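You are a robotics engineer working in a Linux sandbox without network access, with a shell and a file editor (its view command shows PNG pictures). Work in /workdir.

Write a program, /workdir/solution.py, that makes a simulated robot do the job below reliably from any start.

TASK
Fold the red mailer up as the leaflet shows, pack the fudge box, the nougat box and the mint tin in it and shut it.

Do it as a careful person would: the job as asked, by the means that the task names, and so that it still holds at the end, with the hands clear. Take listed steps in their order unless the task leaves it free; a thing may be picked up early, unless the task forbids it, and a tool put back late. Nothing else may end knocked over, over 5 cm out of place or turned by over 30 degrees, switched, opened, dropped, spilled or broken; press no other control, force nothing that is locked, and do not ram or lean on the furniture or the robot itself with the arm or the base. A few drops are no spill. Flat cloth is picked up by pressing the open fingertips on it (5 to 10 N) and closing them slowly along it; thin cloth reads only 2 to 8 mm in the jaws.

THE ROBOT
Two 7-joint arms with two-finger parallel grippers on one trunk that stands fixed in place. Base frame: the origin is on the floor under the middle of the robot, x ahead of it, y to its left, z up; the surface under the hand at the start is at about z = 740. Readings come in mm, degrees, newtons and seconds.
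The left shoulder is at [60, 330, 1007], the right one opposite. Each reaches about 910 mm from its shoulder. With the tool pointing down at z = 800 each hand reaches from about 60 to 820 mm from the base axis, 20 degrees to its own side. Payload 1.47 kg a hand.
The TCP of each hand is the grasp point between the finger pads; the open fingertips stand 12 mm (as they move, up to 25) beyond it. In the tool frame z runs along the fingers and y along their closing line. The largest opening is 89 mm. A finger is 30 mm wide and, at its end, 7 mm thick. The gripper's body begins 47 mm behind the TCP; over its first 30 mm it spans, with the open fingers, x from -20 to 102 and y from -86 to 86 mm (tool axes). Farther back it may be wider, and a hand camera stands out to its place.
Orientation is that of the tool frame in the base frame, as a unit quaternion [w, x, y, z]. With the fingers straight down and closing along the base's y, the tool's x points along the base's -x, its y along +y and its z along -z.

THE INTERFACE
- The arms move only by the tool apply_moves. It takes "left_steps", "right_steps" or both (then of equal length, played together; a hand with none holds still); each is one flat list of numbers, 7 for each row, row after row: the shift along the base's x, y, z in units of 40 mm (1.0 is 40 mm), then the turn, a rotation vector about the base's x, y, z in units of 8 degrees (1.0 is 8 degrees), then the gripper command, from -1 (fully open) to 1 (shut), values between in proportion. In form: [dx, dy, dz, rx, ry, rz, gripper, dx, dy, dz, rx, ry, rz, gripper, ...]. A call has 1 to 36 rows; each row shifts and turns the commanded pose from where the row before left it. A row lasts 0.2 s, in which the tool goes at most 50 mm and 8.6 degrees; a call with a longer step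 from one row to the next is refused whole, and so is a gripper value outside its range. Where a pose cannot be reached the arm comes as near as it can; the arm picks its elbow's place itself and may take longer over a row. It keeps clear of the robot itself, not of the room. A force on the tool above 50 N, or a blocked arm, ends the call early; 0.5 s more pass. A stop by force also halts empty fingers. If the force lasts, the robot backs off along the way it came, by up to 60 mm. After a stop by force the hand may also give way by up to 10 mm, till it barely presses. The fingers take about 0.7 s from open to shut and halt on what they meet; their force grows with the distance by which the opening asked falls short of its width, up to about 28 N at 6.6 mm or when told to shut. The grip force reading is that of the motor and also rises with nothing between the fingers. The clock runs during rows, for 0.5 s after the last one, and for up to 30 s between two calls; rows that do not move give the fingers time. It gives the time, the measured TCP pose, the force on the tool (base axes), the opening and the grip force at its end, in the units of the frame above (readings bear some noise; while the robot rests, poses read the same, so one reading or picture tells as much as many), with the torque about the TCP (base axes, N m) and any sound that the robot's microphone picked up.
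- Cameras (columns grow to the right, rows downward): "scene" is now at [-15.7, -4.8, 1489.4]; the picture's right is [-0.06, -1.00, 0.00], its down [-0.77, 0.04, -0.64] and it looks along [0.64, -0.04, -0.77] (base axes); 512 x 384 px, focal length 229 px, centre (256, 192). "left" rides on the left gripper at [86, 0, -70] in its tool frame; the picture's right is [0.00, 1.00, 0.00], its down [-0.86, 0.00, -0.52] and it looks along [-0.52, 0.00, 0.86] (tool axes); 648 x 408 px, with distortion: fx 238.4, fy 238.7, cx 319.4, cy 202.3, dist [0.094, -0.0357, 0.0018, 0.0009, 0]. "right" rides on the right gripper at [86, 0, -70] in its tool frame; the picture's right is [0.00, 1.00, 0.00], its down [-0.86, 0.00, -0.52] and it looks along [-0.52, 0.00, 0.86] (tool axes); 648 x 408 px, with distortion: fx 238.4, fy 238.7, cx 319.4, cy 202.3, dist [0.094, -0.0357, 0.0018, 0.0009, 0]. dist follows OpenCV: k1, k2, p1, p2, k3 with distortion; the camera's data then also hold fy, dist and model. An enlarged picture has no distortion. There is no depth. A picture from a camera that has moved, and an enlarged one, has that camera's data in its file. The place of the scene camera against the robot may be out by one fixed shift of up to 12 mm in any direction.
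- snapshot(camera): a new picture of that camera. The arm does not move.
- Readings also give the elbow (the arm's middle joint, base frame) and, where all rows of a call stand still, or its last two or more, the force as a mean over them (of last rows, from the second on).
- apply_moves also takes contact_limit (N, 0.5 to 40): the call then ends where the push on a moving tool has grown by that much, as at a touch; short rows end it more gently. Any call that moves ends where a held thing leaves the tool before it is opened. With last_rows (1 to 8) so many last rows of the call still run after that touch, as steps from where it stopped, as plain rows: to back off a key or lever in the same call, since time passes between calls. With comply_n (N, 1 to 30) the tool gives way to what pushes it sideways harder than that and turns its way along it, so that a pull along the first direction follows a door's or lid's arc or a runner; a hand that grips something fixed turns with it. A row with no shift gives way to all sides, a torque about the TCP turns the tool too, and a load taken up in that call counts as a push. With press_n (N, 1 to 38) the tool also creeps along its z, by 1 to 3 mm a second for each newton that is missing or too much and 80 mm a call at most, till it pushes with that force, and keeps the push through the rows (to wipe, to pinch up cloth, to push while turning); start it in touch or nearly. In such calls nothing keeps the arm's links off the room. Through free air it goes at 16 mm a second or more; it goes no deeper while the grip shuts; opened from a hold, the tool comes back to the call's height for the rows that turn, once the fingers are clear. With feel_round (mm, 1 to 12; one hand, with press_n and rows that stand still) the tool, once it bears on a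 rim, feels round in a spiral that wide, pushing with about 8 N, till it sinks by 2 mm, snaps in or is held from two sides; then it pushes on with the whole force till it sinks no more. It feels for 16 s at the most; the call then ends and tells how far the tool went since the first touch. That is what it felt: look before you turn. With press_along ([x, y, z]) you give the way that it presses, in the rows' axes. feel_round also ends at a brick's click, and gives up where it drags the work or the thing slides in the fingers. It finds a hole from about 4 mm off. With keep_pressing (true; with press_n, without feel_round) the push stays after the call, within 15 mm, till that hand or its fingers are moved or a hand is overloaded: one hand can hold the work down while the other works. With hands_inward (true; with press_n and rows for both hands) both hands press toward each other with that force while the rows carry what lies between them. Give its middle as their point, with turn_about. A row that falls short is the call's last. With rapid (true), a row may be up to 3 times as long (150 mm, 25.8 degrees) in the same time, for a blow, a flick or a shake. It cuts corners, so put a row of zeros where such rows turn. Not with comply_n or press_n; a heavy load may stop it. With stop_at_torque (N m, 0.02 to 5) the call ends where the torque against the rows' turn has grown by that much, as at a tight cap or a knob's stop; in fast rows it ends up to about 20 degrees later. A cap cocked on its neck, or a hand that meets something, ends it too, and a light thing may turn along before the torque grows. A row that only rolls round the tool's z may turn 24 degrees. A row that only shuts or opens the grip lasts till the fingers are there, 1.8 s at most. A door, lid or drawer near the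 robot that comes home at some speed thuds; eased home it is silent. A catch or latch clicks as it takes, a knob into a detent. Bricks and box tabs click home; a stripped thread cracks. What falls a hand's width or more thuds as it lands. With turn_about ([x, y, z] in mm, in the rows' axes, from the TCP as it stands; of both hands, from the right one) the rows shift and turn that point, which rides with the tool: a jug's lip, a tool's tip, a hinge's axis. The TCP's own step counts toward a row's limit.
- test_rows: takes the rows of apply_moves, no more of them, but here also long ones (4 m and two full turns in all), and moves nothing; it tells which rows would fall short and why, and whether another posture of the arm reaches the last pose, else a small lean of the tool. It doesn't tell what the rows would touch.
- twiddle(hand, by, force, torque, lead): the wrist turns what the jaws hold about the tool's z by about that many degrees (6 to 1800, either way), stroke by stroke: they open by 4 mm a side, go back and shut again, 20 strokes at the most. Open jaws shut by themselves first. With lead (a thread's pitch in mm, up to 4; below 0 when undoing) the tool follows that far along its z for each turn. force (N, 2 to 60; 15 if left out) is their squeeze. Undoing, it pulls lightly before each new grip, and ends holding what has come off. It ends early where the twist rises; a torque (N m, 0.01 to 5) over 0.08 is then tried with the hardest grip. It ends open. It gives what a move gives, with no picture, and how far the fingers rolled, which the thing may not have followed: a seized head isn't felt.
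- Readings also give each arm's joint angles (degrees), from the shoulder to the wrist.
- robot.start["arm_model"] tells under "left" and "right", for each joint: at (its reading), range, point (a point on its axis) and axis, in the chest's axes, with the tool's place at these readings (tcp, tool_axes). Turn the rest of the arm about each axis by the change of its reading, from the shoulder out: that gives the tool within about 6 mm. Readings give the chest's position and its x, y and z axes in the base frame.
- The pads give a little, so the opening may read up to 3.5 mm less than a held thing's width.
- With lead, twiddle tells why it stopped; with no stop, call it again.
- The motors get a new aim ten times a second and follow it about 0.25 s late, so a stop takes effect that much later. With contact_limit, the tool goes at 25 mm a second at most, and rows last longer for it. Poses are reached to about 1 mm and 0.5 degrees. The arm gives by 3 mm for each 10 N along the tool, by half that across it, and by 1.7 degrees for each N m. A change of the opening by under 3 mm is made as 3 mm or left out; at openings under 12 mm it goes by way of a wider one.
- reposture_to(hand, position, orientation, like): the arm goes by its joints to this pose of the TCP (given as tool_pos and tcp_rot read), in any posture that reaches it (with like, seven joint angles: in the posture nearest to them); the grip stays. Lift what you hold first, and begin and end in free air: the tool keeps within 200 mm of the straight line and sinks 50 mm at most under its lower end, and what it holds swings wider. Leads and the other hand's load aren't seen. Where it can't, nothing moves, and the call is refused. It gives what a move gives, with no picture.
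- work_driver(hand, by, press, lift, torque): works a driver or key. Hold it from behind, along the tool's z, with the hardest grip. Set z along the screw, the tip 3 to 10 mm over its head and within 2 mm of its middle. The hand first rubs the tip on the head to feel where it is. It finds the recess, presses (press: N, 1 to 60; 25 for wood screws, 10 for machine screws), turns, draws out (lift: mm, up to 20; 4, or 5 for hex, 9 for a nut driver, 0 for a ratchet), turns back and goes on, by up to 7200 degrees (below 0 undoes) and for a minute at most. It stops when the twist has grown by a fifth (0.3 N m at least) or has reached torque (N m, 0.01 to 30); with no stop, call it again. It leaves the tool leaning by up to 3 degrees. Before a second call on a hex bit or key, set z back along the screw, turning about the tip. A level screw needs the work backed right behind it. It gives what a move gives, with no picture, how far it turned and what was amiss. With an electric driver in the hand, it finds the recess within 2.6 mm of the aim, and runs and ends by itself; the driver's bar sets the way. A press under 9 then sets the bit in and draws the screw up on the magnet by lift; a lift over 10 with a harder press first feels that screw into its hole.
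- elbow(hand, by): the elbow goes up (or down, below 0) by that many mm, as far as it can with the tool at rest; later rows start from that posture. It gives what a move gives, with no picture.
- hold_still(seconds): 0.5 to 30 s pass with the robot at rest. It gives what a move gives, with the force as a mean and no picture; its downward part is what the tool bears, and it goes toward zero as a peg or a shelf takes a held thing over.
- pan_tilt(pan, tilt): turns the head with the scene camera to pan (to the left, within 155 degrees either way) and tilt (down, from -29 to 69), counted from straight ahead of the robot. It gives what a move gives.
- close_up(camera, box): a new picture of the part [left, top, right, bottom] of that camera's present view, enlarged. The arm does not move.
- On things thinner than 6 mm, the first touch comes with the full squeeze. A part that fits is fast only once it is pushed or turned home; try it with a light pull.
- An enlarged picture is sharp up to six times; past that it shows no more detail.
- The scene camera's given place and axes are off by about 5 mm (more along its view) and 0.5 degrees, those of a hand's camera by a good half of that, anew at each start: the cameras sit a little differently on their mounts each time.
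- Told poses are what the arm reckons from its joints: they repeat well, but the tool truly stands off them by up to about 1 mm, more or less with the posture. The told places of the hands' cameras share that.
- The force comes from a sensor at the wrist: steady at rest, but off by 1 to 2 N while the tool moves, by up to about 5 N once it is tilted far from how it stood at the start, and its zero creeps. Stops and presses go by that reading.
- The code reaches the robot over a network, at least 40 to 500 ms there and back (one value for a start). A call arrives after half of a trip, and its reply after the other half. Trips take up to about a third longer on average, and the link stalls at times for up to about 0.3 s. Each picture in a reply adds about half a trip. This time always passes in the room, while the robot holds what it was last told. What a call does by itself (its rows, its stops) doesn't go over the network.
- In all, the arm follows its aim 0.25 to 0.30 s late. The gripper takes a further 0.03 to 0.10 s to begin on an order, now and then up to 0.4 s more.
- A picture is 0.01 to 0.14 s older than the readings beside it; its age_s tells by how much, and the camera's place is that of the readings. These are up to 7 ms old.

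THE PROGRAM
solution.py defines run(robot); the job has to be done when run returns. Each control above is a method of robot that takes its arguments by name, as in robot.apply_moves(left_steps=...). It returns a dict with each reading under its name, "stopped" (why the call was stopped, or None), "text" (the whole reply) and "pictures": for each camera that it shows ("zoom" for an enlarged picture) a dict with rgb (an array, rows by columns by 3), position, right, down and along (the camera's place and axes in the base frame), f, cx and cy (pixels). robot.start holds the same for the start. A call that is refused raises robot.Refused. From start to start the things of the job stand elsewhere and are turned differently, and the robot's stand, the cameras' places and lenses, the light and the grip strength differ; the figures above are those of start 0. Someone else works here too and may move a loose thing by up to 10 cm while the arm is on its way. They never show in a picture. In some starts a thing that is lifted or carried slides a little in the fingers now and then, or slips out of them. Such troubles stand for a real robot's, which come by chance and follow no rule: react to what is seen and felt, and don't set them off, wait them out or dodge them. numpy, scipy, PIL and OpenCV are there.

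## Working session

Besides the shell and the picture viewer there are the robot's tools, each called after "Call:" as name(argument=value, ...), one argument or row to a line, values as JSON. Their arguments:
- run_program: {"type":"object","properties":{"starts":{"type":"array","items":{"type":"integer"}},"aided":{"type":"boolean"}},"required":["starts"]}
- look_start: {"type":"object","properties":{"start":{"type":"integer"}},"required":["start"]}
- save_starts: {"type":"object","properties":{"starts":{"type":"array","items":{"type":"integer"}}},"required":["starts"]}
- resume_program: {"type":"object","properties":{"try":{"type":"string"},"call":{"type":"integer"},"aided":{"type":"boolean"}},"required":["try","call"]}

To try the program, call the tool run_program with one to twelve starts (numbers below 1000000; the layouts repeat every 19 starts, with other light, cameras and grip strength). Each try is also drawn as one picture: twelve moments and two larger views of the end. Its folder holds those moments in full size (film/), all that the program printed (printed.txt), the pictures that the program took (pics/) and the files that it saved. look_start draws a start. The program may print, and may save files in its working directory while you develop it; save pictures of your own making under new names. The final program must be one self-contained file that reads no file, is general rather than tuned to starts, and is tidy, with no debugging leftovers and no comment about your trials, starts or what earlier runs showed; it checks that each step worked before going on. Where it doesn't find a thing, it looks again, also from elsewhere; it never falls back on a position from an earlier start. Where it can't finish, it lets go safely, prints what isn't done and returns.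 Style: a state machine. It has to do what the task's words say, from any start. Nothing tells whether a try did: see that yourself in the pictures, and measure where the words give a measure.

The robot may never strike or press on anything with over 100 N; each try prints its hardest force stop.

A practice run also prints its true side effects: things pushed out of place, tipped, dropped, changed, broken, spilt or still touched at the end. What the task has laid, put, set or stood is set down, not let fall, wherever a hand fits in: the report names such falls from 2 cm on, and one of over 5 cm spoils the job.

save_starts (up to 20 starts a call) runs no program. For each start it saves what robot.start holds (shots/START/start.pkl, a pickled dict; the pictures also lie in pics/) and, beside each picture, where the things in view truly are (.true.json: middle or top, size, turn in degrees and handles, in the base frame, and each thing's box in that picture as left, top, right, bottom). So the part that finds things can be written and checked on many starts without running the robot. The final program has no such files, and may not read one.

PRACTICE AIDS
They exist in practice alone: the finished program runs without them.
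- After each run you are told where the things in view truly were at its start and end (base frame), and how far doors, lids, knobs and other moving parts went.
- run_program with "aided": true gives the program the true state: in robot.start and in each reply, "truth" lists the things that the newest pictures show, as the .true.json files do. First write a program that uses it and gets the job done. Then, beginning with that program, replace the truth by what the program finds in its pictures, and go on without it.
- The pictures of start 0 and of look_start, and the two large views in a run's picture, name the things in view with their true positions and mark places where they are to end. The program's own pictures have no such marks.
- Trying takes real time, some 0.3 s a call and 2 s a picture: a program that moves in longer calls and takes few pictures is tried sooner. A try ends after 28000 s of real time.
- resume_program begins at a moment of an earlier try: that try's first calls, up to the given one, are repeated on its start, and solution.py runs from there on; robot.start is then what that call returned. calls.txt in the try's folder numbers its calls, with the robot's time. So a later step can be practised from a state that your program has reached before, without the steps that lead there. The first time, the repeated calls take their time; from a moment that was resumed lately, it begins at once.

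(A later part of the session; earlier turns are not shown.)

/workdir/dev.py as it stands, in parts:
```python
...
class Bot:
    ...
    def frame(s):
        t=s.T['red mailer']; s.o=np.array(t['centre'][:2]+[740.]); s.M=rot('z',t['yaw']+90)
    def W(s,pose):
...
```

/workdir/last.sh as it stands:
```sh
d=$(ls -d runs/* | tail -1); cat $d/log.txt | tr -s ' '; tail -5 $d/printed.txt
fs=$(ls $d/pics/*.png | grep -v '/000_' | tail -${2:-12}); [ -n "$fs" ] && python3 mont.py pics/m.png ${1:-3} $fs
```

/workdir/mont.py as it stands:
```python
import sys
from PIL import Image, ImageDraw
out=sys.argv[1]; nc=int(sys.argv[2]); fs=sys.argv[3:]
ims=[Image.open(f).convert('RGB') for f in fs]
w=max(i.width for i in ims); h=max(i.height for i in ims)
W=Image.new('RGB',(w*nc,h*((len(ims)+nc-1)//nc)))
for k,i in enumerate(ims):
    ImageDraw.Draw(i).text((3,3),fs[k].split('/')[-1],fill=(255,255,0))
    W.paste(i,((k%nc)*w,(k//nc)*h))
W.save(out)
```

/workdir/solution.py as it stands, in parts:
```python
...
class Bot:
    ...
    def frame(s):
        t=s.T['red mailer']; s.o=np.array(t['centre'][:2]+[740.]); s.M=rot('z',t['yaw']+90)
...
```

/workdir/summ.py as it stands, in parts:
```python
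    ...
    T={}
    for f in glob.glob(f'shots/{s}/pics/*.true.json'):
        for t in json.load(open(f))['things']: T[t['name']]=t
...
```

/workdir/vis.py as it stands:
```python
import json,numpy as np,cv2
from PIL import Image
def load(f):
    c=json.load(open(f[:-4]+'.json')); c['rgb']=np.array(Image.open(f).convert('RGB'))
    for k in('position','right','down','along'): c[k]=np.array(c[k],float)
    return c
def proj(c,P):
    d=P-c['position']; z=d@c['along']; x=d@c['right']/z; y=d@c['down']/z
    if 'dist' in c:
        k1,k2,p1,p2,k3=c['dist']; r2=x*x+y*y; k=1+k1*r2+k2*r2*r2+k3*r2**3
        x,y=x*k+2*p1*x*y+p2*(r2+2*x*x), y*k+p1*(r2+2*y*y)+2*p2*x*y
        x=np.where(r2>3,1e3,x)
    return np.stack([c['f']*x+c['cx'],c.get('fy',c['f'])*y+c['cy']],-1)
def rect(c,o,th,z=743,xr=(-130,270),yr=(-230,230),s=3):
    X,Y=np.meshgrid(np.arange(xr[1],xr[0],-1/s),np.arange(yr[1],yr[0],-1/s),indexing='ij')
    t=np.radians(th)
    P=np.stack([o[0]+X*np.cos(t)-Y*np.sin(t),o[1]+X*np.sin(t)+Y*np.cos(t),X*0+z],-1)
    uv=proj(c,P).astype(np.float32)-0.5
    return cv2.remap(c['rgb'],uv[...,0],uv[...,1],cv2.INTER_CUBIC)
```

View /workdir/pics/m.png

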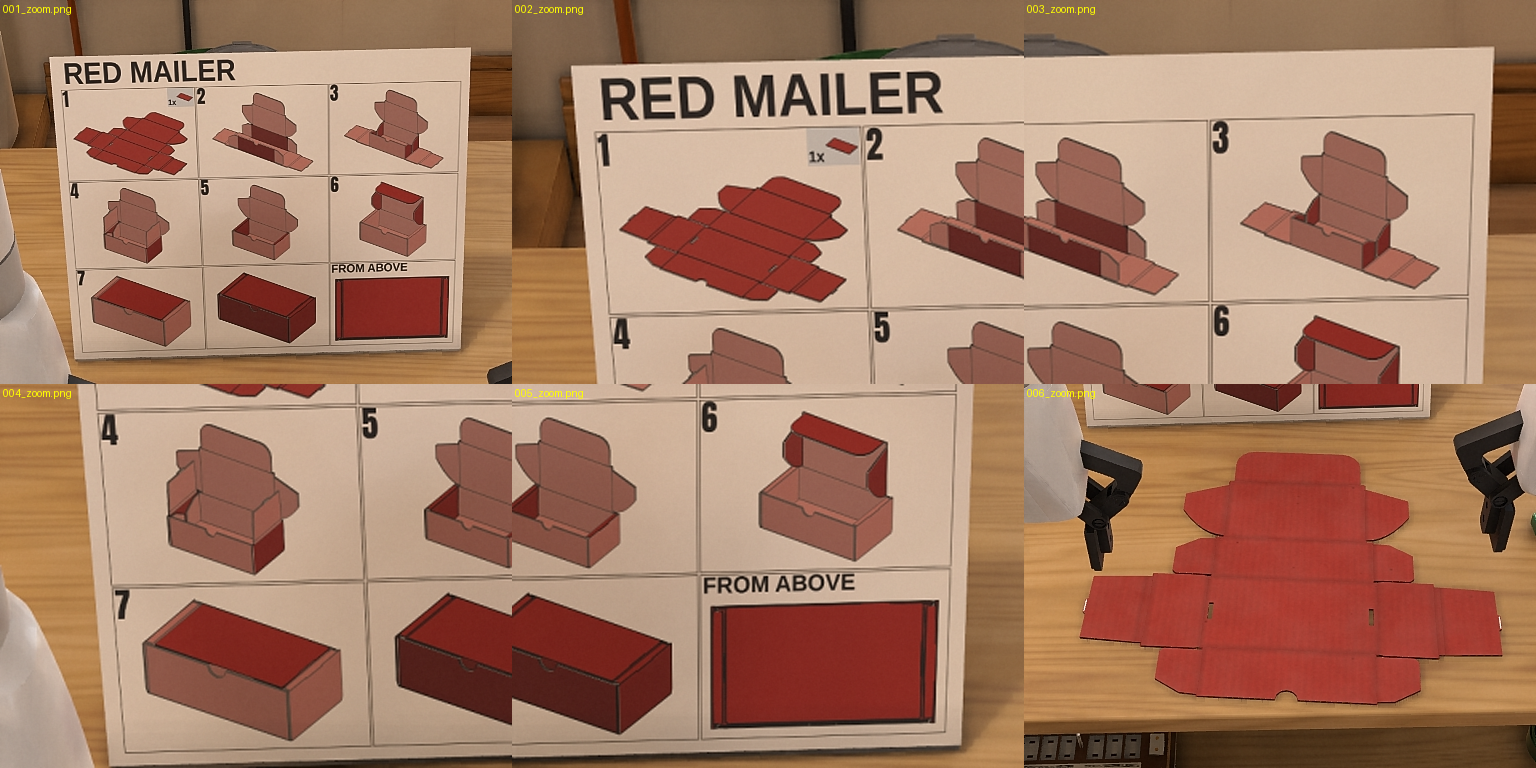

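View /workdir/runs/014_start4/film.png

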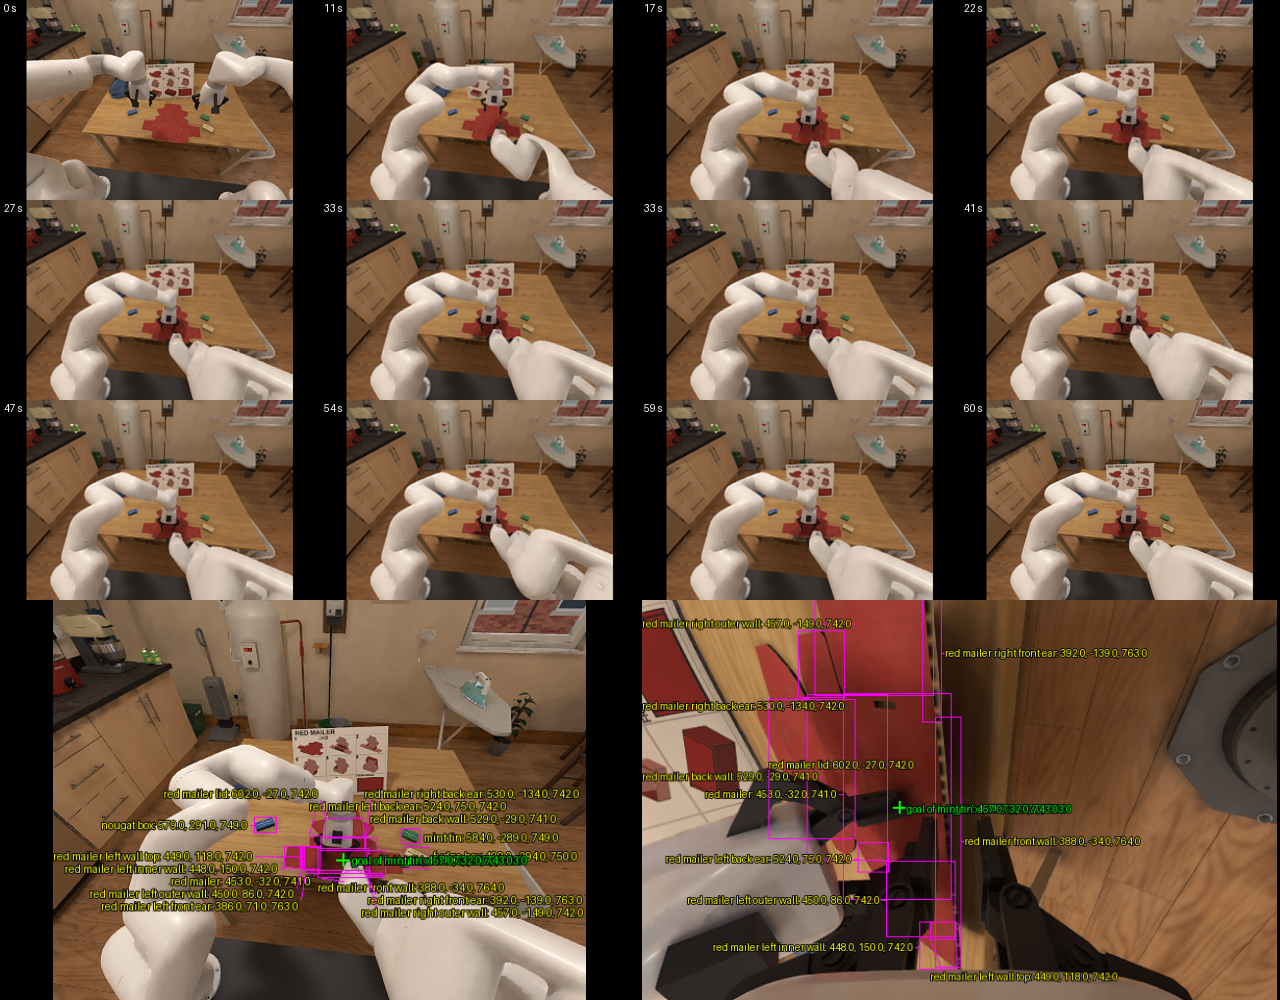

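```bash
cd /workdir
cat > lay.py <<'E'
import json,glob,numpy as np,cv2
from vis import *
E=[425,265,468,412,375,478,268,388,315,360,420,262,428,378,315,412,320,268,378]
ims=[]
for s in range(19):
    T={}
    for f in glob.glob(f'shots/{s}/pics/*.true.json'):
        for t in json.load(open(f))['things']: T[t['name']]=t
    c=load(f'shots/{s}/pics/000_scene.png')
    m=T['red mailer']; o=m['centre']
    im=rect(c,(0,0),0,741,(200,1000),(-550,550),0.35).copy()
    ims.append(im); cv2.putText(im,str(s),(5,20),0,.7,(255,255,0),2)
    print(s,o[:2],m['yaw']+90,'edge',E[s],[(n[:3],int(T[n]['centre'][0]-E[s]),int(T[n]['centre'][1]-o[1]),int(T[n]['yaw'])) for n in('nougat box','fudge box','mint tin') if n in T],[ (n,t.get('centre')) for n,t in T.items() if 'mailer' not in n and n not in('nougat box','fudge box','mint tin')] if s<2 else '')
ims.append(ims[0]*0)
cv2.imwrite('pics/m.png',np.vstack([np.hstack(ims[i:i+4]) for i in range(0,20,4)])[...,::-1])
E
python3 lay.py
```

```text
0 [551.0, -67.0] 11.0 edge 425 [('nou', 192, 296, -164), ('fud', 101, -274, -114), ('min', 237, -245, -104)] []
1 [399.0, 102.0] -10.0 edge 265 [('nou', 196, 246, 115), ('fud', 148, -404, -68), ('min', 219, -399, -87)] []
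2 [613.0, 40.0] -32.0 edge 468 [('nou', 178, 279, -166), ('fud', 147, -362, -95), ('min', 220, -343, -104)] 
3 [573.0, -34.0] 20.0 edge 412 [('nou', 182, 275, 24), ('fud', 123, -309, -77), ('min', 237, -281, -87)] 
4 [467.0, -27.0] -3.0 edge 375 [('nou', 204, 318, 122), ('fud', 113, -267, -120), ('min', 209, -262, -118)] 
5 [591.0, -35.0] -4.0 edge 478 [('nou', 200, 347, -101), ('fud', 102, -308, -88), ('min', 222, -300, -85)] 
6 [401.0, 128.0] -22.0 edge 268 [('nou', 171, 278, -97), ('fud', 133, -317, -92), ('min', 205, -331, -75)] 
7 [529.0, 65.0] 11.0 edge 388 [('nou', 146, 305, 127), ('fud', 96, -270, -111), ('min', 188, -292, -102)] 
8 [439.0, 17.0] 4.0 edge 315 [('nou', 210, 228, -11), ('fud', 140, -321, -104), ('min', 207, -310, -88)] 
9 [544.0, 131.0] 17.0 edge 360 [('nou', 220, 269, -35), ('fud', 121, -317, -91), ('min', 244, -307, -75)] 
10 [569.0, 166.0] 26.0 edge 420 [('nou', 151, 243, -44), ('fud', 105, -352, -83), ('min', 211, -367, -87)] 
11 [409.0, 70.0] 23.0 edge 262 [('nou', 176, 318, 122), ('fud', 149, -266, -106), ('min', 225, -272, -96)] 
12 [567.0, -141.0] 15.0 edge 428 [('nou', 179, 285, -82), ('fud', 127, -272, -98), ('min', 195, -263, -103)] 
13 [495.0, 27.0] -32.0 edge 378 [('nou', 188, 255, -47), ('fud', 150, -266, -83), ('min', 220, -305, -96)] 
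14 [504.0, 36.0] 33.0 edge 315 [('nou', 197, 264, -103), ('fud', 126, -359, -105), ('min', 242, -328, -65)] 
15 [551.0, 105.0] 33.0 edge 412 [('nou', 198, 240, -167), ('fud', 119, -349, -72), ('min', 214, -348, -71)] 
16 [419.0, -51.0] -5.0 edge 320 [('nou', 194, 264, 67), ('fud', 154, -309, -75), ('min', 242, -315, -97)] 
17 [422.0, -78.0] -27.0 edge 268 [('nou', 211, 392, -9), ('fud', 103, -245, -124), ('min', 196, -234, -68)] 
18 [518.0, 126.0] 26.0 edge 378 [('nou', 172, 239, 1), ('fud', 115, -404, -96), ('min', 197, -386, -102)] 
```

View /workdir/pics/m.png

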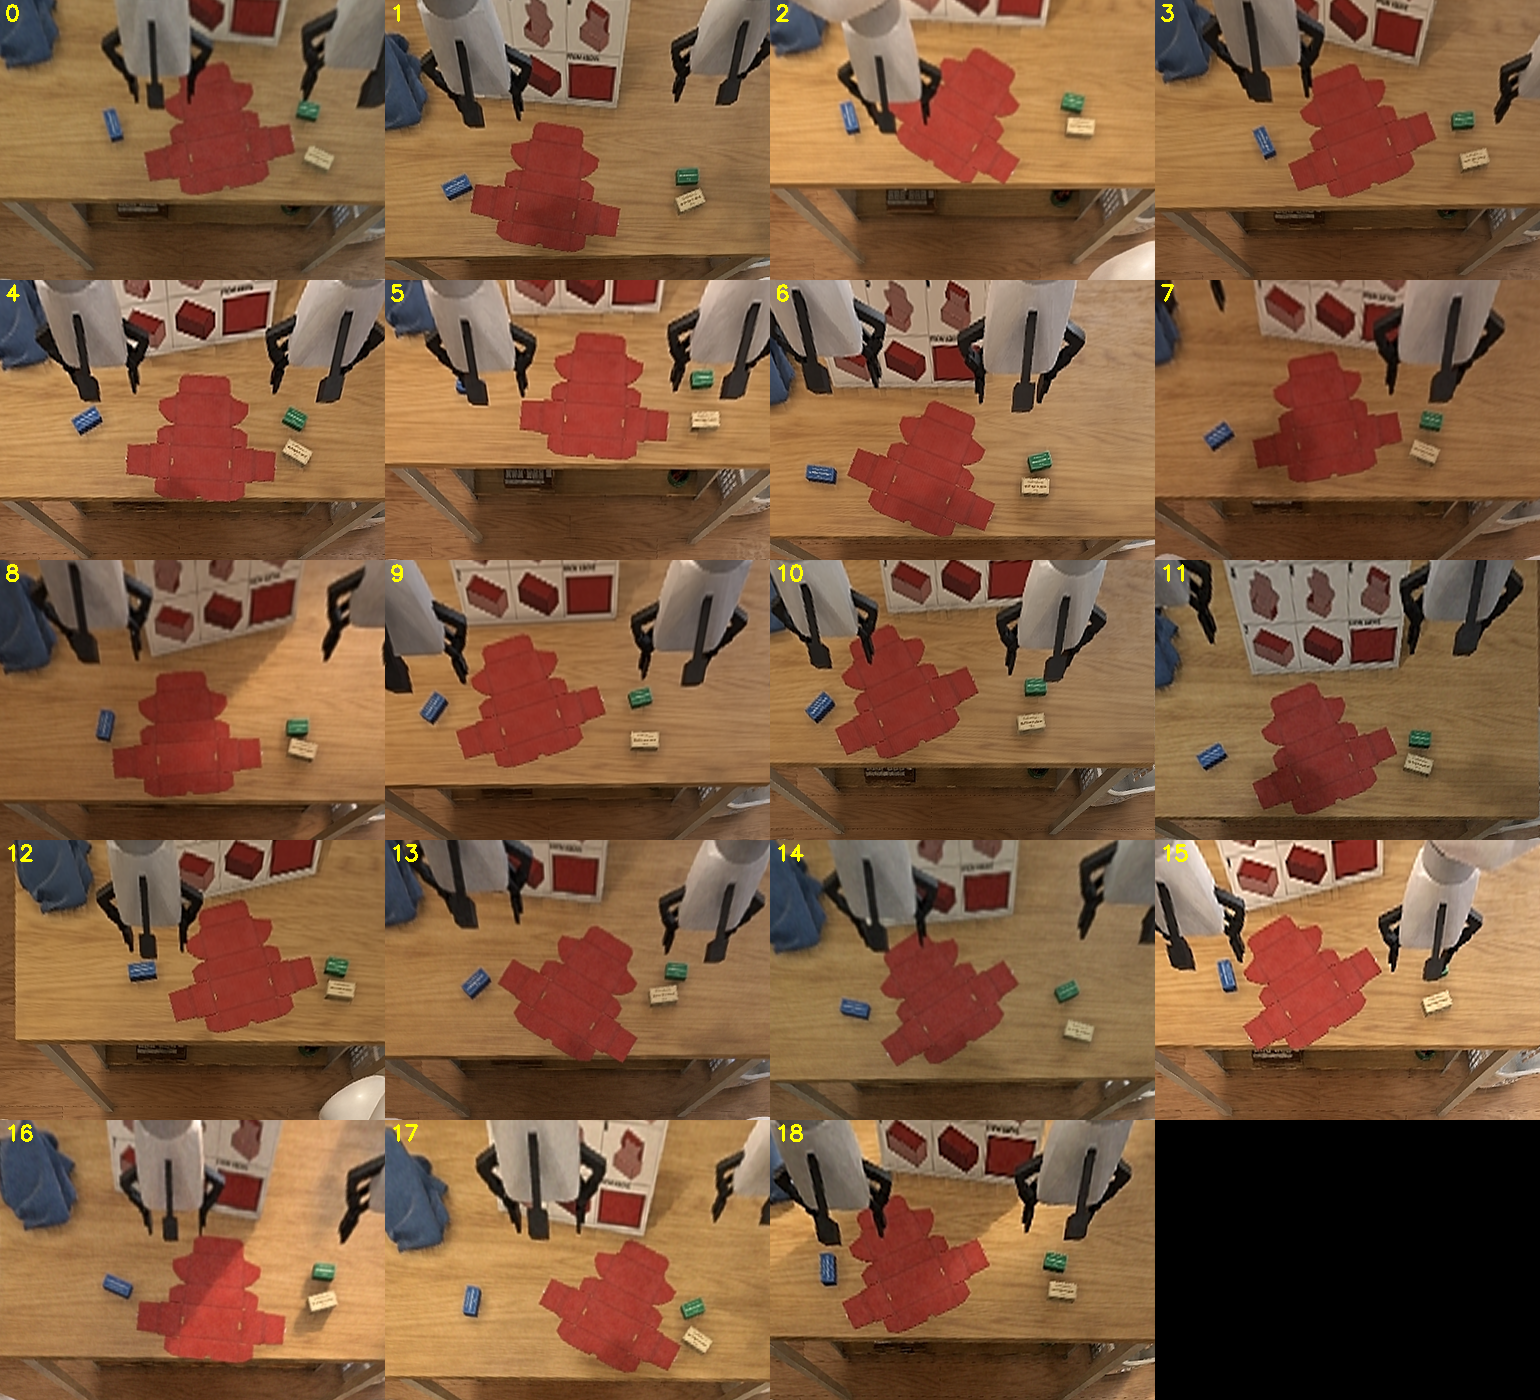

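```bash
cd /workdir && mkdir -p src && cat > src/core.py <<'E'
import numpy as np
import cv2
from scipy.spatial.transform import Rotation

# ---------------------------------------------------------------- geometry

MIRROR = np.diag([1.0, -1.0, 1.0])
AXES = {"x": (1.0, 0.0, 0.0), "y": (0.0, 1.0, 0.0), "z": (0.0, 0.0, 1.0)}
OPEN = 88.9


def sin(deg):
    return np.sin(np.radians(deg))


def cos(deg):
    return np.cos(np.radians(deg))


def rot(axis, deg):
    axis = np.array(AXES[axis] if isinstance(axis, str) else axis, float)
    return Rotation.from_rotvec(axis * np.radians(deg)).as_matrix()


def from_quat(q):
    return Rotation.from_quat([q[1], q[2], q[3], q[0]]).as_matrix()


def turn_between(a, b):
    """Rotation vector, in degrees, that takes orientation a to b."""
    return np.degrees(Rotation.from_matrix(b @ a.T).as_rotvec())


def tool(camera, back=0.0, out=0.0):
    """Fingers down with the camera at that azimuth, the wrist then leaning out (+Y) and back (+X)."""
    return rot("y", back) @ rot("x", -out) @ rot("z", camera) @ np.diag([1.0, -1.0, -1.0])


def tip_length(opening):
    """How far the fingertips stand beyond the TCP; the fingers swing on 55 mm links."""
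    return np.sqrt(55.0 ** 2 - (opening / 2 - 8.9) ** 2) - 29.6


class Frame:
    def __init__(self, origin=(0, 0, 0), axes=np.eye(3)):
        self.origin = np.array(origin, float)
        self.axes = np.array(axes, float)

    @property
    def yaw(self):
        return np.degrees(np.arctan2(self.axes[1, 0], self.axes[0, 0]))

    def out(self, points):
        return np.asarray(points, float) @ self.axes.T + self.origin

    def into(self, points):
        return (np.asarray(points, float) - self.origin) @ self.axes


class Pose:
    """The fingertips' middle, shifted by `offset` (tool axes), at `point`; written for the left hand."""

    def __init__(self, point, axes, opening, offset=(0, 0, 0)):
        self.point = np.array(point, float)
        self.axes = axes
        self.opening = opening
        self.offset = np.array(offset, float)

    def moved(self, shift=(0, 0, 0), draw=0.0, opening=None):
        """The same pose shifted, drawn back along the fingers, or with another opening."""
        return Pose(self.point + shift - draw * self.axes[:, 2], self.axes,
                    self.opening if opening is None else opening, self.offset)


class Trouble(Exception):
    """A step did not work."""


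# ---------------------------------------------------------------- arms

class Hand:
    def __init__(self, name, side):
        self.name = name
        self.side = side
        self.flip = np.eye(3) if side > 0 else MIRROR
        self.position = self.axes = self.opening = None

    def target(self, pose, frame):
        """TCP position, axes and opening in the base frame."""
        axes = frame.axes @ self.flip @ pose.axes @ self.flip
        reach = self.flip @ pose.offset + (0, 0, tip_length(pose.opening))
        return frame.out(self.flip @ pose.point) - axes @ reach, axes, pose.opening


class Arms:
    def __init__(self, robot):
        self.robot = robot
        self.left, self.right = Hand("left", 1), Hand("right", -1)
        self.hands = (self.left, self.right)
        self.reply = robot.start if "left_tool_pos" in robot.start else robot.hold_still(seconds=0.5)
        for hand in self.hands:
            self.adopt(hand)
            self.hand_opening(hand)

    def hand_opening(self, hand):
        hand.opening = 0.0 if self.read(hand, "grasp_force") > 15 else float(self.read(hand, "opening"))

    def other(self, hand):
        return self.right if hand is self.left else self.left

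    def read(self, hand, what):
        return np.array(self.reply[f"{hand.name}_{what}"], float)

    def adopt(self, hand):
        hand.position = self.read(hand, "tool_pos")
        hand.axes = from_quat(self.read(hand, "tcp_rot"))

    def tip(self, hand, frame, offset=(0, 0, 0)):
        """Where the fingertips are, as a Pose would give it."""
        reach = hand.flip @ np.array(offset, float) + (0, 0, tip_length(self.read(hand, "opening")))
        point = self.read(hand, "tool_pos") + from_quat(self.read(hand, "tcp_rot")) @ reach
        return hand.flip @ frame.into(point)

    def force(self, hand, frame):
        return hand.flip @ (self.read(hand, "ft_force") @ frame.axes)

    def wait(self, seconds):
        self.reply = self.robot.hold_still(seconds=seconds)

    def move(self, frame, paths, step=30.0, turn=7.5, touch=None):
        """Lead each hand through its poses, `step` mm a row. Returns whether a touch of `touch` N ended it."""
        paths = {hand: path if isinstance(path, list) else [path] for hand, path in paths.items()}
        legs = [{hand: hand.target(path[min(k, len(path) - 1)], frame) for hand, path in paths.items()}
                for k in range(max(map(len, paths.values())))]
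        return self.follow(legs, step, turn, touch)

    def follow(self, legs, step, turn, touch=None):
        hands = list(legs[0])
        marks = []
        now = {hand: (hand.position, hand.axes, hand.opening) for hand in hands}
        for leg in legs:
            count = int(np.ceil(max(1.0, *(np.linalg.norm(leg[h][0] - now[h][0]) / step for h in hands),
                                    *(np.linalg.norm(turn_between(now[h][1], leg[h][1])) / turn for h in hands))))
            for k in range(1, count + 1):
                marks.append({h: (now[h][0] + (leg[h][0] - now[h][0]) * k / count,
                                  Rotation.from_rotvec(np.radians(turn_between(now[h][1], leg[h][1])) * k / count)
                                  .as_matrix() @ now[h][1],
                                  now[h][2] + (leg[h][2] - now[h][2]) * k / count) for h in hands})
            now = leg
        for _ in range(6):
            marks, stop = self.play(marks, touch)
            if not marks and not stop:
                return False
            if stop and "left the tool" not in stop:
                if touch:
                    return True
                raise Trouble(f"an arm was stopped: {stop}")
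            marks = marks or [now]
        raise Trouble("an arm kept stopping")

    def play(self, marks, touch):
        """Send the marks as rows. Returns those not reached and why."""
        options = {"contact_limit": touch} if touch else {}
        while marks:
            batch, marks = marks[:36], marks[36:]
            steps = {}
            for hand in batch[0]:
                rows = []
                for mark in batch:
                    position, axes, opening = mark[hand]
                    rows += [*(position - hand.position) / 40, *turn_between(hand.axes, axes) / 8,
                             np.clip(1 - 2 * opening / OPEN, -1, 1)]
                    hand.position, hand.axes, hand.opening = position, axes, opening
                steps[hand.name + "_steps"] = [float(value) for value in rows]
            self.reply = self.robot.apply_moves(**steps, **options)
            if self.reply["stopped"]:
                for hand in batch[0]:
                    self.adopt(hand)
                gaps = [sum(np.linalg.norm(mark[h][0] - h.position) + np.linalg.norm(turn_between(h.axes, mark[h][1]))
                            for h in mark) for mark in batch]
                return batch[int(np.argmin(gaps)):] + marks, str(self.reply["stopped"])
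            if "out of reach" in self.reply["text"]:
                for hand in batch[0]:
                    self.adopt(hand)
                raise Trouble("a pose is out of reach")
        return [], None

    def grip(self, hand, opening):
        """Move the fingers alone and wait for them. Returns the opening that they come to."""
        self.follow([{hand: (hand.position, hand.axes, opening)}], 1.0, 1.0) if False else None
        hand.opening = opening
        self.play([{hand: (hand.position, hand.axes, opening)}], None)
        return float(self.read(hand, "opening"))
E
sed -i '/if False else None/d' src/core.py
cat > src/dev.py <<'E'

# ================================================================ DEV ONLY
import json, time
np.set_printoptions(suppress=True, linewidth=200)
def log(*a):
    open('log.txt','a').write(' '.join(str(np.round(x,1)) if isinstance(x,(np.ndarray,float)) else str(x) for x in a)+'\n')
def hand_boxes(op):
    t=tip_length(op); w=52+34*op/89; B=[]
    for s in (1,-1):
        for x,y0,y1,z0,z1 in ((15.5,op/2,op/2+6,t-40,t),(8.5,op/2,op/2+13,t-55,t-8.5),(17,max(op/2-5,0),w,-80,t-58),(12,op/2,op/2+26,t-60,t-44)):
            B.append(((-x,min(s*y0,s*y1),z0),(x,max(s*y0,s*y1),z1)))
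    B+=[((-20,-50,-77),(20,50,-47)),((-37,-50,-150),(37,50,-77)),((68,-22,-105),(103,22,-62)),((36,-15,-128),(90,15,-100)),((-56,-25,-120),(-32,25,-80)),((-42,-42,-290),(42,42,-150))]
    return np.array(B,float)
def box_pts(B,st=7):
    P=[]
    for lo,hi in B:
        g=[np.linspace(a,b,max(2,int((b-a)/st)+1)) for a,b in zip(lo,hi)]
        G=np.stack(np.meshgrid(*g,indexing='ij'),-1).reshape(-1,3)
        P.append(G[(np.isclose(G,lo)|np.isclose(G,hi)).sum(1)>=2])
    return np.vstack(P)
def box_dist(P,B):
    d=np.maximum(B[None,:,0]-P[:,None],P[:,None]-B[None,:,1])
    return (np.linalg.norm(np.maximum(d,0),axis=2)+np.minimum(d.max(2),0)).min()
def hand_gap(a,b):
    Ba,Bb=hand_boxes(a[2]),hand_boxes(b[2])
    return min(box_dist((box_pts(Ba)@a[1].T+a[0]-b[0])@b[1],Bb),box_dist((box_pts(Bb)@b[1].T+b[0]-a[0])@a[1],Ba))
class Spy:
    def __init__(s,r):
        s.r=r; s.n=0; s.start=r.start; s.Refused=r.Refused; s.T={}; s.new={}; s.take(r.start); s.clock=0
    def take(s,rep):
        if rep.get('truth'):
            s.new={t['name']:t for t in rep['truth']}; s.T.update(s.new)
        s.clock=rep.get('clock',getattr(s,'clock',0))
    def __getattr__(s,k):
        f=getattr(s.r,k)
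        def g(**kw):
            rep=f(**kw); s.n+=1; s.take(rep)
            if rep.get('stopped') and 'contact_limit' not in kw: log(f'#{s.n} STOP',str(rep['stopped'])[:90])
            for l in rep.get('text','').split('\n'):
                if 'sound' in l or 'click' in l or 'thud' in l or ('reach' in l and 'joints allow' not in l): log(f'#{s.n}',l[:200])
            return rep
        return g
    def angles(s):
        return ' '.join(f"{''.join(w[0] for w in n.split()[2:]) if n!='red mailer lid' else 'lid'}={t['now']:.0f}" for n,t in sorted(s.new.items()) if 'now' in t)
_play=Arms.play
def play(self,marks,touch):
    cur={h:(h.position,h.axes,h.opening) for h in self.hands}; g=1e9
    for m in marks[::2]+marks[-1:]:
        cur.update(m); g=min(g,hand_gap(*cur.values()))
    if g<8: log(f'#{self.robot.n+1} HAND GAP',float(g))
    if g<-3: raise Trouble('hands would collide')
    return _play(self,marks,touch)
Arms.play=play
def st(J,tag=''):
    A=J.arms
    log(f'#{A.robot.n}',tag,*[x for h in A.hands for x in (h.name[0].upper(),A.tip(h,J.box),A.force(h,J.box),float(A.read(h,'opening')))])
def qs(J): log('   q',*[np.round(J.arms.read(h,'joint angles')).astype(int) for h in J.arms.hands])
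def see(J,cam='left',setbox=False,tag=''):
    r=J.arms.robot
    if cam=='scene':
        if not hasattr(J,'sc'): J.sc=(r.start.get('pictures') or {}).get('scene') or r.snapshot(camera='scene')['pictures']['scene']
        c=J.sc; d=J.box.out((20,0,40))-c['position']; z=d@c['along']; u=c['f']*d@c['right']/z+c['cx']; v=c['f']*d@c['down']/z+c['cy']; k=190*c['f']/z
        r.close_up(camera='scene',box=[int(u-k),int(v-k*.75),int(u+k),int(v+k*.75)])
    else: r.snapshot(camera=cam)
    t=r.new.get('red mailer')
    if t:
        log(f'#{r.n} see',tag,'off',J.box.into(t['centre']),float(t['yaw']+90-J.box.yaw),'tilt',t['tilt'],r.angles())
        if setbox: J.box=Frame(t['centre'][:2]+[740.],rot('z',t['yaw']+90))
    else: log(f'#{r.n} see',tag,r.angles())
E
cat > b.sh <<'E'
cat src/core.py src/mech.py src/dev.py ${1:-e.py} > solution.py && python3 -m py_compile solution.py
E
cat > src/mech.py <<'E'

# ---------------------------------------------------------------- the job

CARD = 2.5
HALF_X, HALF_Y, WALL = 46.5, 88.0, 58.0


def on_front_wall(angle, along, normal=0.0, y=0.0):
    """A point `along` the front wall from its crease and `normal` off its middle plane, inward."""
    return np.array([-HALF_X - along * cos(angle) + normal * sin(angle), y,
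                     CARD / 2 + along * sin(angle) + normal * cos(angle)])


class Job:
    def __init__(self, robot):
        self.arms = Arms(robot)
        self.box = Frame((0, 0, 740))

    def go(self, hand, path, **options):
        return self.arms.move(self.box, {hand: path}, **options)

    def drag(self, goal):
        hand = self.arms.left
        press = Pose((20, 0, CARD), tool(0), 70)
        self.go(hand, press.moved((0, 0, 15)))
        self.go(hand, press.moved((0, 0, -4)), step=4)
        st(self, 'press')
        self.arms.move(goal, {hand: press.moved((0, 0, -4))}, step=8, turn=2.5)
        self.box = goal
        st(self, 'dragged')
        self.go(hand, press.moved((0, 0, 15)), step=8)

    def raise_front_wall(self):
        holder, lifter = self.arms.left, self.arms.right
        y = 30.0
        hold = Pose((40, -y, CARD), tool(0, 30), 70, (15, 0, 0))

        def under(angle, overlap):
            lean = np.interp(angle, (0, 90, 135), (35, 35, 40))
            axes = tool(-90, -lean)
            if angle < 90 - lean:
                point = on_front_wall(angle, WALL, -CARD / 2, y) + overlap * axes[:, 2]
            else:
                point = on_front_wall(angle, WALL - overlap, -CARD / 2, y)
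            return Pose(point, axes, 32, (0, 16, 0))

        start = under(0, 14)
        self.arms.move(self.box, {holder: hold.moved((0, 0, 12)), lifter: start.moved((-25, 0, 30))})
        self.go(holder, hold.moved((-3, 0, -8)), step=4)
        self.go(lifter, [start.moved((-20, 0, 0)), start.moved((-4, 0, 0))], step=8)
        st(self, 'under')
        for a in (10, 30, 55, 90, 120, 137):
            self.go(lifter, under(a, np.interp(a, (0, 55), (14, 11))), step=5)
            st(self, a)
        see(self)
        self.arms.wait(10)
        self.go(lifter, [under(a, 11) for a in (120, 100, 80, 65)] + [under(65, 11).moved(draw=50)], step=10)
        self.go(holder, hold.moved((0, 0, 30)), step=10)
E
cat > e.py <<'E'
def run(robot):
    J=Job(Spy(robot)); A=J.arms; T=A.robot.T
    t=T['red mailer']; J.box=Frame(t['centre'][:2]+[740.],rot('z',t['yaw']+90))
    A.move(J.box,{A.left:[Pose((20,0,230),tool(-90),70),Pose((20,0,150),tool(0),70)],A.right:[Pose((-120,260,250),tool(-120,-10),32),Pose((-150,200,150),tool(-90,-35),32)]})
    qs(J)
    J.drag(Frame((375+75,0,740)))
    see(J,setbox=True)
    J.raise_front_wall(); qs(J)
    see(J,setbox=True)
E
bash b.sh
```

```text
(no output)
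```

Call:
run_program(
  starts=[4],
  aided=true,
)

```text
start 4: the program crashed; ended at 41 s after 18 calls; force stops 1, the hardest at 50 N; side effects: gift box is still touched; picture: runs/017_start4/film.png
truly, at the start (base frame, mm): red mailer middle [467.0, -27.0, 741.0], turned -93.0 degrees; fudge box middle [488.0, -294.0, 750.0], turned -120.0 degrees; red mailer inside top [471.0, -28.0, 743.0], turned -93.0 degrees; nougat box middle [579.0, 291.0, 749.0], turned 122.0 degrees; mint tin middle [584.0, -289.0, 749.0], turned -118.0 degrees; red mailer left inner wall middle [476.0, 154.0, 741.0], turned to -0.0 degrees (shut 90.0, open 0.0); red mailer left wall top middle [474.0, 122.0, 741.0], turned to -0.0 degrees (shut 90.0, open 0.0); red mailer left outer wall middle [473.0, 90.0, 741.0], turned to -0.0 degrees (shut 90.0, open 0.0); red mailer left front ear middle [398.0, 81.0, 741.0], turned to -0.0 degrees (shut 90.0, open 0.0); red mailer right inner wall middle [458.0, -209.0, 741.0], turned to -0.0 degrees (shut 90.0, open 0.0); red mailer right wall top middle [460.0, -177.0, 741.0], turned to -0.0 degrees (shut 90.0, open 0.0); red mailer right outer wall middle [461.0, -145.0, 741.0], turned to -0.0 degrees (shut 90.0, open 0.0); red mailer right front ear middle [388.0, -129.0, 741.0], turned to -0.0 degrees (shut 90.0, open 0.0); red mailer left back ear middle [546.0, 74.0, 741.0], turned to 0.0 degrees (shut 90.0, open 0.0); red mailer right back ear middle [536.0, -136.0, 741.0], turned to 0.0 degrees (shut 90.0, open 0.0); red mailer front wall middle [392.0, -24.0, 741.0], turned to -0.0 degrees (shut 90.0, open 0.0)
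truly, at the end (base frame, mm): red mailer middle [456.0, -10.0, 741.0], turned -92.0 degrees; fudge box middle [488.0, -294.0, 750.0], turned -120.0 degrees; red mailer inside top [460.0, -10.0, 743.0], turned -92.0 degrees; mint tin middle [584.0, -289.0, 749.0], turned -118.0 degrees; red mailer back wall middle [532.0, -13.0, 747.0], turned to 10.1 degrees (shut 90.0, open 0.0); red mailer right back ear middle [527.0, -117.0, 746.0], turned to 0.1 degrees (shut 90.0, open 0.0); red mailer front wall middle [382.0, -8.0, 746.0], turned to 8.6 degrees (shut 90.0, open 0.0); red mailer right outer wall middle [453.0, -128.0, 742.0], turned to 0.8 degrees (shut 90.0, open 0.0); red mailer lid middle [604.0, -15.0, 760.0], turned to 0.4 degrees (shut 90.0, open 0.0); red mailer right front ear middle [380.0, -113.0, 746.0], turned to -0.1 degrees (shut 90.0, open 0.0); red mailer right wall top middle [452.0, -160.0, 742.0], turned to -0.1 degrees (shut 90.0, open 0.0); red mailer right lid wing middle [601.0, -113.0, 760.0], turned to 0.0 degrees (shut 90.0, open 0.0); red mailer left back ear middle [533.0, 92.0, 746.0], turned to 0.0 degrees (shut 90.0, open 0.0); red mailer left outer wall middle [460.0, 107.0, 742.0], turned to 0.0 degrees (shut 90.0, open 0.0); red mailer right inner wall middle [451.0, -191.0, 743.0], turned to -0.1 degrees (shut 90.0, open 0.0); red mailer left front ear middle [386.0, 97.0, 746.0], turned to -0.1 degrees (shut 90.0, open 0.0)
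truly, parts that move: red mailer left inner wall turns from 90 (shut) to 0 (open) degrees: -0 at the start, -0 to -0 on the way, -0 at the end; red mailer left wall top turns from 90 (shut) to 0 (open) degrees: -0 at the start, -0 to -0 on the way, -0 at the end; red mailer left outer wall turns from 90 (shut) to 0 (open) degrees: -0 at the start, -0 to 4.3 on the way, 0 at the end; red mailer left front ear turns from 90 (shut) to 0 (open) degrees: -0 at the start, -0.1 to -0 on the way, -0.1 at the end; red mailer right inner wall turns from 90 (shut) to 0 (open) degrees: -0 at the start, -0.1 to -0 on the way, -0.1 at the end; red mailer right wall top turns from 90 (shut) to 0 (open) degrees: -0 at the start, -0.1 to -0 on the way, -0.1 at the end; red mailer right outer wall turns from 90 (shut) to 0 (open) degrees: -0 at the start, -0 to 4.7 on the way, 0.8 at the end; red mailer right front ear turns from 90 (shut) to 0 (open) degrees: -0 at the start, -0.1 to -0 on the way, -0.1 at the end
Traceback (most recent call last):
  File "solution.py", line 327, in run
    J.raise_front_wall(); qs(J)
    ~~~~~~~~~~~~~~~~~~^^
  File "solution.py", line 249, in raise_front_wall
    self.go(lifter, [under(a, 11) for a in (120, 100, 80, 65)] + [under(65, 11).moved(draw=50)], step=10)
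    ~~~~~~~^^^^^^^^^^^^^^^^^^^^^^^^^^^^^^^^^^^^^^^^^^^^^^^^^^^^^^^^^^^^^^^^^^^^^^^^^^^^^^^^^^^^^^^^^^^^^^
  File "solution.py", line 212, in go
    return self.arms.move(self.box, {hand: path}, **options)
           ~~~~~~~~~~~~~~^^^^^^^^^^^^^^^^^^^^^^^^^^^^^^^^^^^
  File "solution.py", line 135, in move
    return self.follow(legs, step, turn, touch)
           ~~~~~~~~~~~^^^^^^^^^^^^^^^^^^^^^^^^^
  File "solution.py", line 157, in follow
    raise Trouble(f"an arm was stopped: {stop}")
<run_path>.Trouble: an arm was stopped: stopped in row 14 (left hand): the force on the tool passed its limit at 50 N (the readings are from after the stop); the commanded pose is now the measured one
```

```bash
cd /workdir && bash last.sh
```

```text
 q [ 56 20 -18 101 7 59 32] [ 68 -80 -28 181 -63 70 -8]
#3 press L [20.8 -1.2 2.7] [-3. 1.4 8.5] 70.7 R [-150.3 200.1 149.1] [0. 0.2 0. ] 31.6
#4 dragged L [22.4 -3.6 2.6] [ 1. -1.4 6.3] 70.7 R [-143.5 218.9 149. ] [0.1 0.3 0. ] 31.6
#6 see off [ 4. -9. 2.] -2.0 tilt 0 bw=-0 fw=0 lbe=0 lfe=0 llw=0 low=0 lwt=-0 lid=-0 rbe=0 rfe=0 row=0
#9 under L [ 25.8 -31.1 9.8] [-3.7 2.8 15.1] 71.6 R [-87.6 30.1 -3.2] [-0.1 0. 0.1] 31.6
#10 10 L [ 26.4 -31.2 10. ] [-2.4 2.1 14.4] 71.6 R [-84.8 30.3 6.5] [-2.7 1. -0.8] 31.9
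#11 30 L [ 27.6 -31.2 10.7] [-0.4 2. 14.7] 71.6 R [-81.4 30.2 26.4] [-5.3 0.9 -1.1] 32.9
#12 55 L [ 29.5 -31.1 12. ] [ 1.6 2.1 15.5] 71.9 R [-64.7 30. 46.5] [-5.5 0.6 -0.6] 32.9
#13 90 L [ 30.7 -30.8 13.1] [ 2.6 2.2 16.7] 72.5 R [-37.4 29.6 55.6] [-3.8 -0.1 -1.1] 32.5
#14 120 L [ 31.1 -30.7 13.4] [ 4.1 2. 16.4] 72.8 R [-15.5 29.9 50. ] [-7.3 -0.6 -0.8] 32.9
#15 137 L [ 33.2 -30.5 12.8] [ 7.8 1.2 13.4] 72.5 R [-8.6 29.3 44.3] [-13.7 3.3 6. ] 32.9
#16 see off [11. -0.6 23. ] 0.0 tilt 28 bw=28 fw=21 lbe=0 lfe=0 low=4 lid=0 rbe=0 rfe=0 rlw=0 row=5 rwt=-0
#18 STOP stopped in row 14 (left hand): the force on the tool passed its limit at 50 N (the reading
    return self.follow(legs, step, turn, touch)
           ~~~~~~~~~~~^^^^^^^^^^^^^^^^^^^^^^^^^
  File "solution.py", line 157, in follow
    raise Trouble(f"an arm was stopped: {stop}")
<run_path>.Trouble: an arm was stopped: stopped in row 14 (left hand): the force on the tool passed its limit at 50 N (the readings are from after the stop); the commanded pose is now the measured one
```

```bash
cd /workdir && cat > off.py <<'E'
exec(open('src/core.py').read()); exec(open('src/mech.py').read()); exec(open('src/dev.py').read())
L,R=Hand('left',1),Hand('right',-1); F0=Frame()
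def gap(pl,pr): return round(hand_gap(L.target(pl,F0),R.target(pr,F0)),1)
def low(p):
    t=L.target(p,F0); B=hand_boxes(t[2]); return round((box_pts(B[[2,3,6,7,8,9,10,11,12,13]])@t[1].T+t[0])[:,2].min(),1)
E
python3 - <<'E'
exec(open('off.py').read())
for hx,hl in((15,30),(15,35),(20,30),(20,35)):
  hold=Pose((hx,0,CARD),tool(0,hl),70,(15,0,0))
  print(hx,hl,low(hold),[(op,ln,gap(hold,Pose(on_front_wall(137,47,-1.25,0),tool(-90,-ln),op,(0,op/2,0)))) for op in(20,32) for ln in(35,45)])
E
```

```text
15 30 28.5 [(20, 35, np.float64(-5.4)), (20, 45, np.float64(7.7)), (32, 35, np.float64(-11.8)), (32, 45, np.float64(4.3))]
15 35 18.2 [(20, 35, np.float64(3.7)), (20, 45, np.float64(18.3)), (32, 35, np.float64(-2.8)), (32, 45, np.float64(12.1))]
20 30 28.5 [(20, 35, np.float64(-1.3)), (20, 45, np.float64(12.7)), (32, 35, np.float64(-7.9)), (32, 45, np.float64(8.7))]
20 35 18.2 [(20, 35, np.float64(8.1)), (20, 45, np.float64(22.0)), (32, 35, np.float64(1.3)), (32, 45, np.float64(16.8))]
```

```bash
cd /workdir && python3 - <<'E'
s=open('src/mech.py').read()
s=s.replace("Pose((40, -y, CARD), tool(0, 30), 70, (15, 0, 0))","Pose((17, -y, CARD), tool(0, 35), 70, (15, 0, 0))")
s=s.replace("(35, 35, 40)","(35, 38, 45)").replace("axes, 32, (0, 16, 0))","axes, 28, (0, 14, 0))")
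s=s.replace("hold.moved((-3, 0, -8))","hold.moved((-4, 0, -9))")
s=s.replace('''class Job:''','''def on_back_wall(angle, along, normal=0.0, y=0.0):
    return on_front_wall(angle, along, normal, y) * (-1, 1, 1)


class Job:''')
s+='''
    def handle(self, angle, opening=0.0):
        """The grip on the front wall, with the wall at that angle."""
        return Pose(on_front_wall(angle, 24, 0, 42), tool(-90, angle - 90, 25), opening)

    def take_handle(self, hand, angle):
        grip = self.handle(angle, 36)
        self.go(hand, [grip.moved(draw=70), grip], step=15)
        st(self, 'at handle')
        self.arms.grip(hand, 0)
        st(self, 'gripped')

    def leave_handle(self, hand, angle):
        self.go(hand, self.handle(angle), turn=4)
        self.arms.grip(hand, 36)
        self.go(hand, self.handle(angle, 36).moved(draw=70), step=15)

    def raise_back_wall(self, front):
        holder, lifter = self.arms.left, self.arms.right

        def behind(angle):
            return Pose(on_back_wall(angle, 176, -9, 52), tool(-90, 0, 65), 0)

        start = behind(11)
        self.arms.move(self.box, {holder: self.handle(front, 36).moved(draw=70), lifter: start.moved((0, 60, 40))})
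        self.take_handle(holder, front)
        self.go(holder, self.handle(front - 25).moved((0, 0, 2)), turn=4)
        see(self, tag='tilted')
        self.go(lifter, [start.moved((0, 50, 0)), start], step=15)
        self.leave_handle(holder, front)
        see(self, tag='on peg')
        press = Pose((-2, 10, CARD), tool(-90, 0, 15), 0, (-15, 0, 0))
        self.go(holder, [press.moved((0, 25, 75)), press.moved((0, 0, 15))])
        self.go(holder, press.moved((0, 0, -6)), step=4)
        st(self, 'pressed')
        self.go(lifter, [behind(a) for a in range(15, 81, 5)], step=16)
        st(self, 80)
        see(self, tag='80')
        self.go(lifter, [behind(a) for a in range(75, 34, -5)], step=16)
        side = Pose((0, 170, CARD), tool(-90, 0, 35), 50, (-15, 0, 0))
        self.go(holder, [press.moved((0, 5, 20)), press.moved((0, 80, 40)), side.moved((0, 0, 15))])
        see(self, tag='rest')
        self.go(holder, side.moved((0, -3, -8)), step=4)
        for b in (80, 120, 140, 150, 160):
            self.go(lifter, [behind(a) for a in range({80: 40, 120: 85, 140: 125}.get(b, b - 5), b + 1, 5)], step=16)
            st(self, b)
            see(self, tag=b)
        self.arms.wait(10)
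        self.go(lifter, [behind(a) for a in range(155, 69, -5)] + [behind(70).moved((0, 100, 0))], step=16)
        self.go(holder, side.moved((0, 0, 40)), step=10)
'''
open('src/mech.py','w').write(s)
E
cat > e.py <<'E'
def run(robot):
    J=Job(Spy(robot)); A=J.arms; T=A.robot.T
    t=T['red mailer']; J.box=Frame(t['centre'][:2]+[740.],rot('z',t['yaw']+90))
    A.move(J.box,{A.left:[Pose((20,0,230),tool(-90),70),Pose((20,0,150),tool(0),70)],A.right:[Pose((-90,230,250),tool(-120,-10),32),Pose((-120,120,150),tool(-90,-35),32)]})
    J.drag(Frame((375+72,15,740)))
    see(J,setbox=True)
    J.raise_front_wall(); qs(J)
    A.move(J.box,{A.left:[Pose((20,30,130),tool(0,20),70),Pose((-20,100,130),tool(-90,0,25),36)],A.right:[Pose((-80,120,130),tool(-90,-20,20),20),Pose((100,150,130),tool(-90,0,50),0)]})
    see(J,setbox=True); qs(J)
    J.raise_back_wall(A.robot.T['red mailer front wall']['now'])
    see(J,setbox=True); qs(J)
E
bash b.sh
```

```text
(no output)
```

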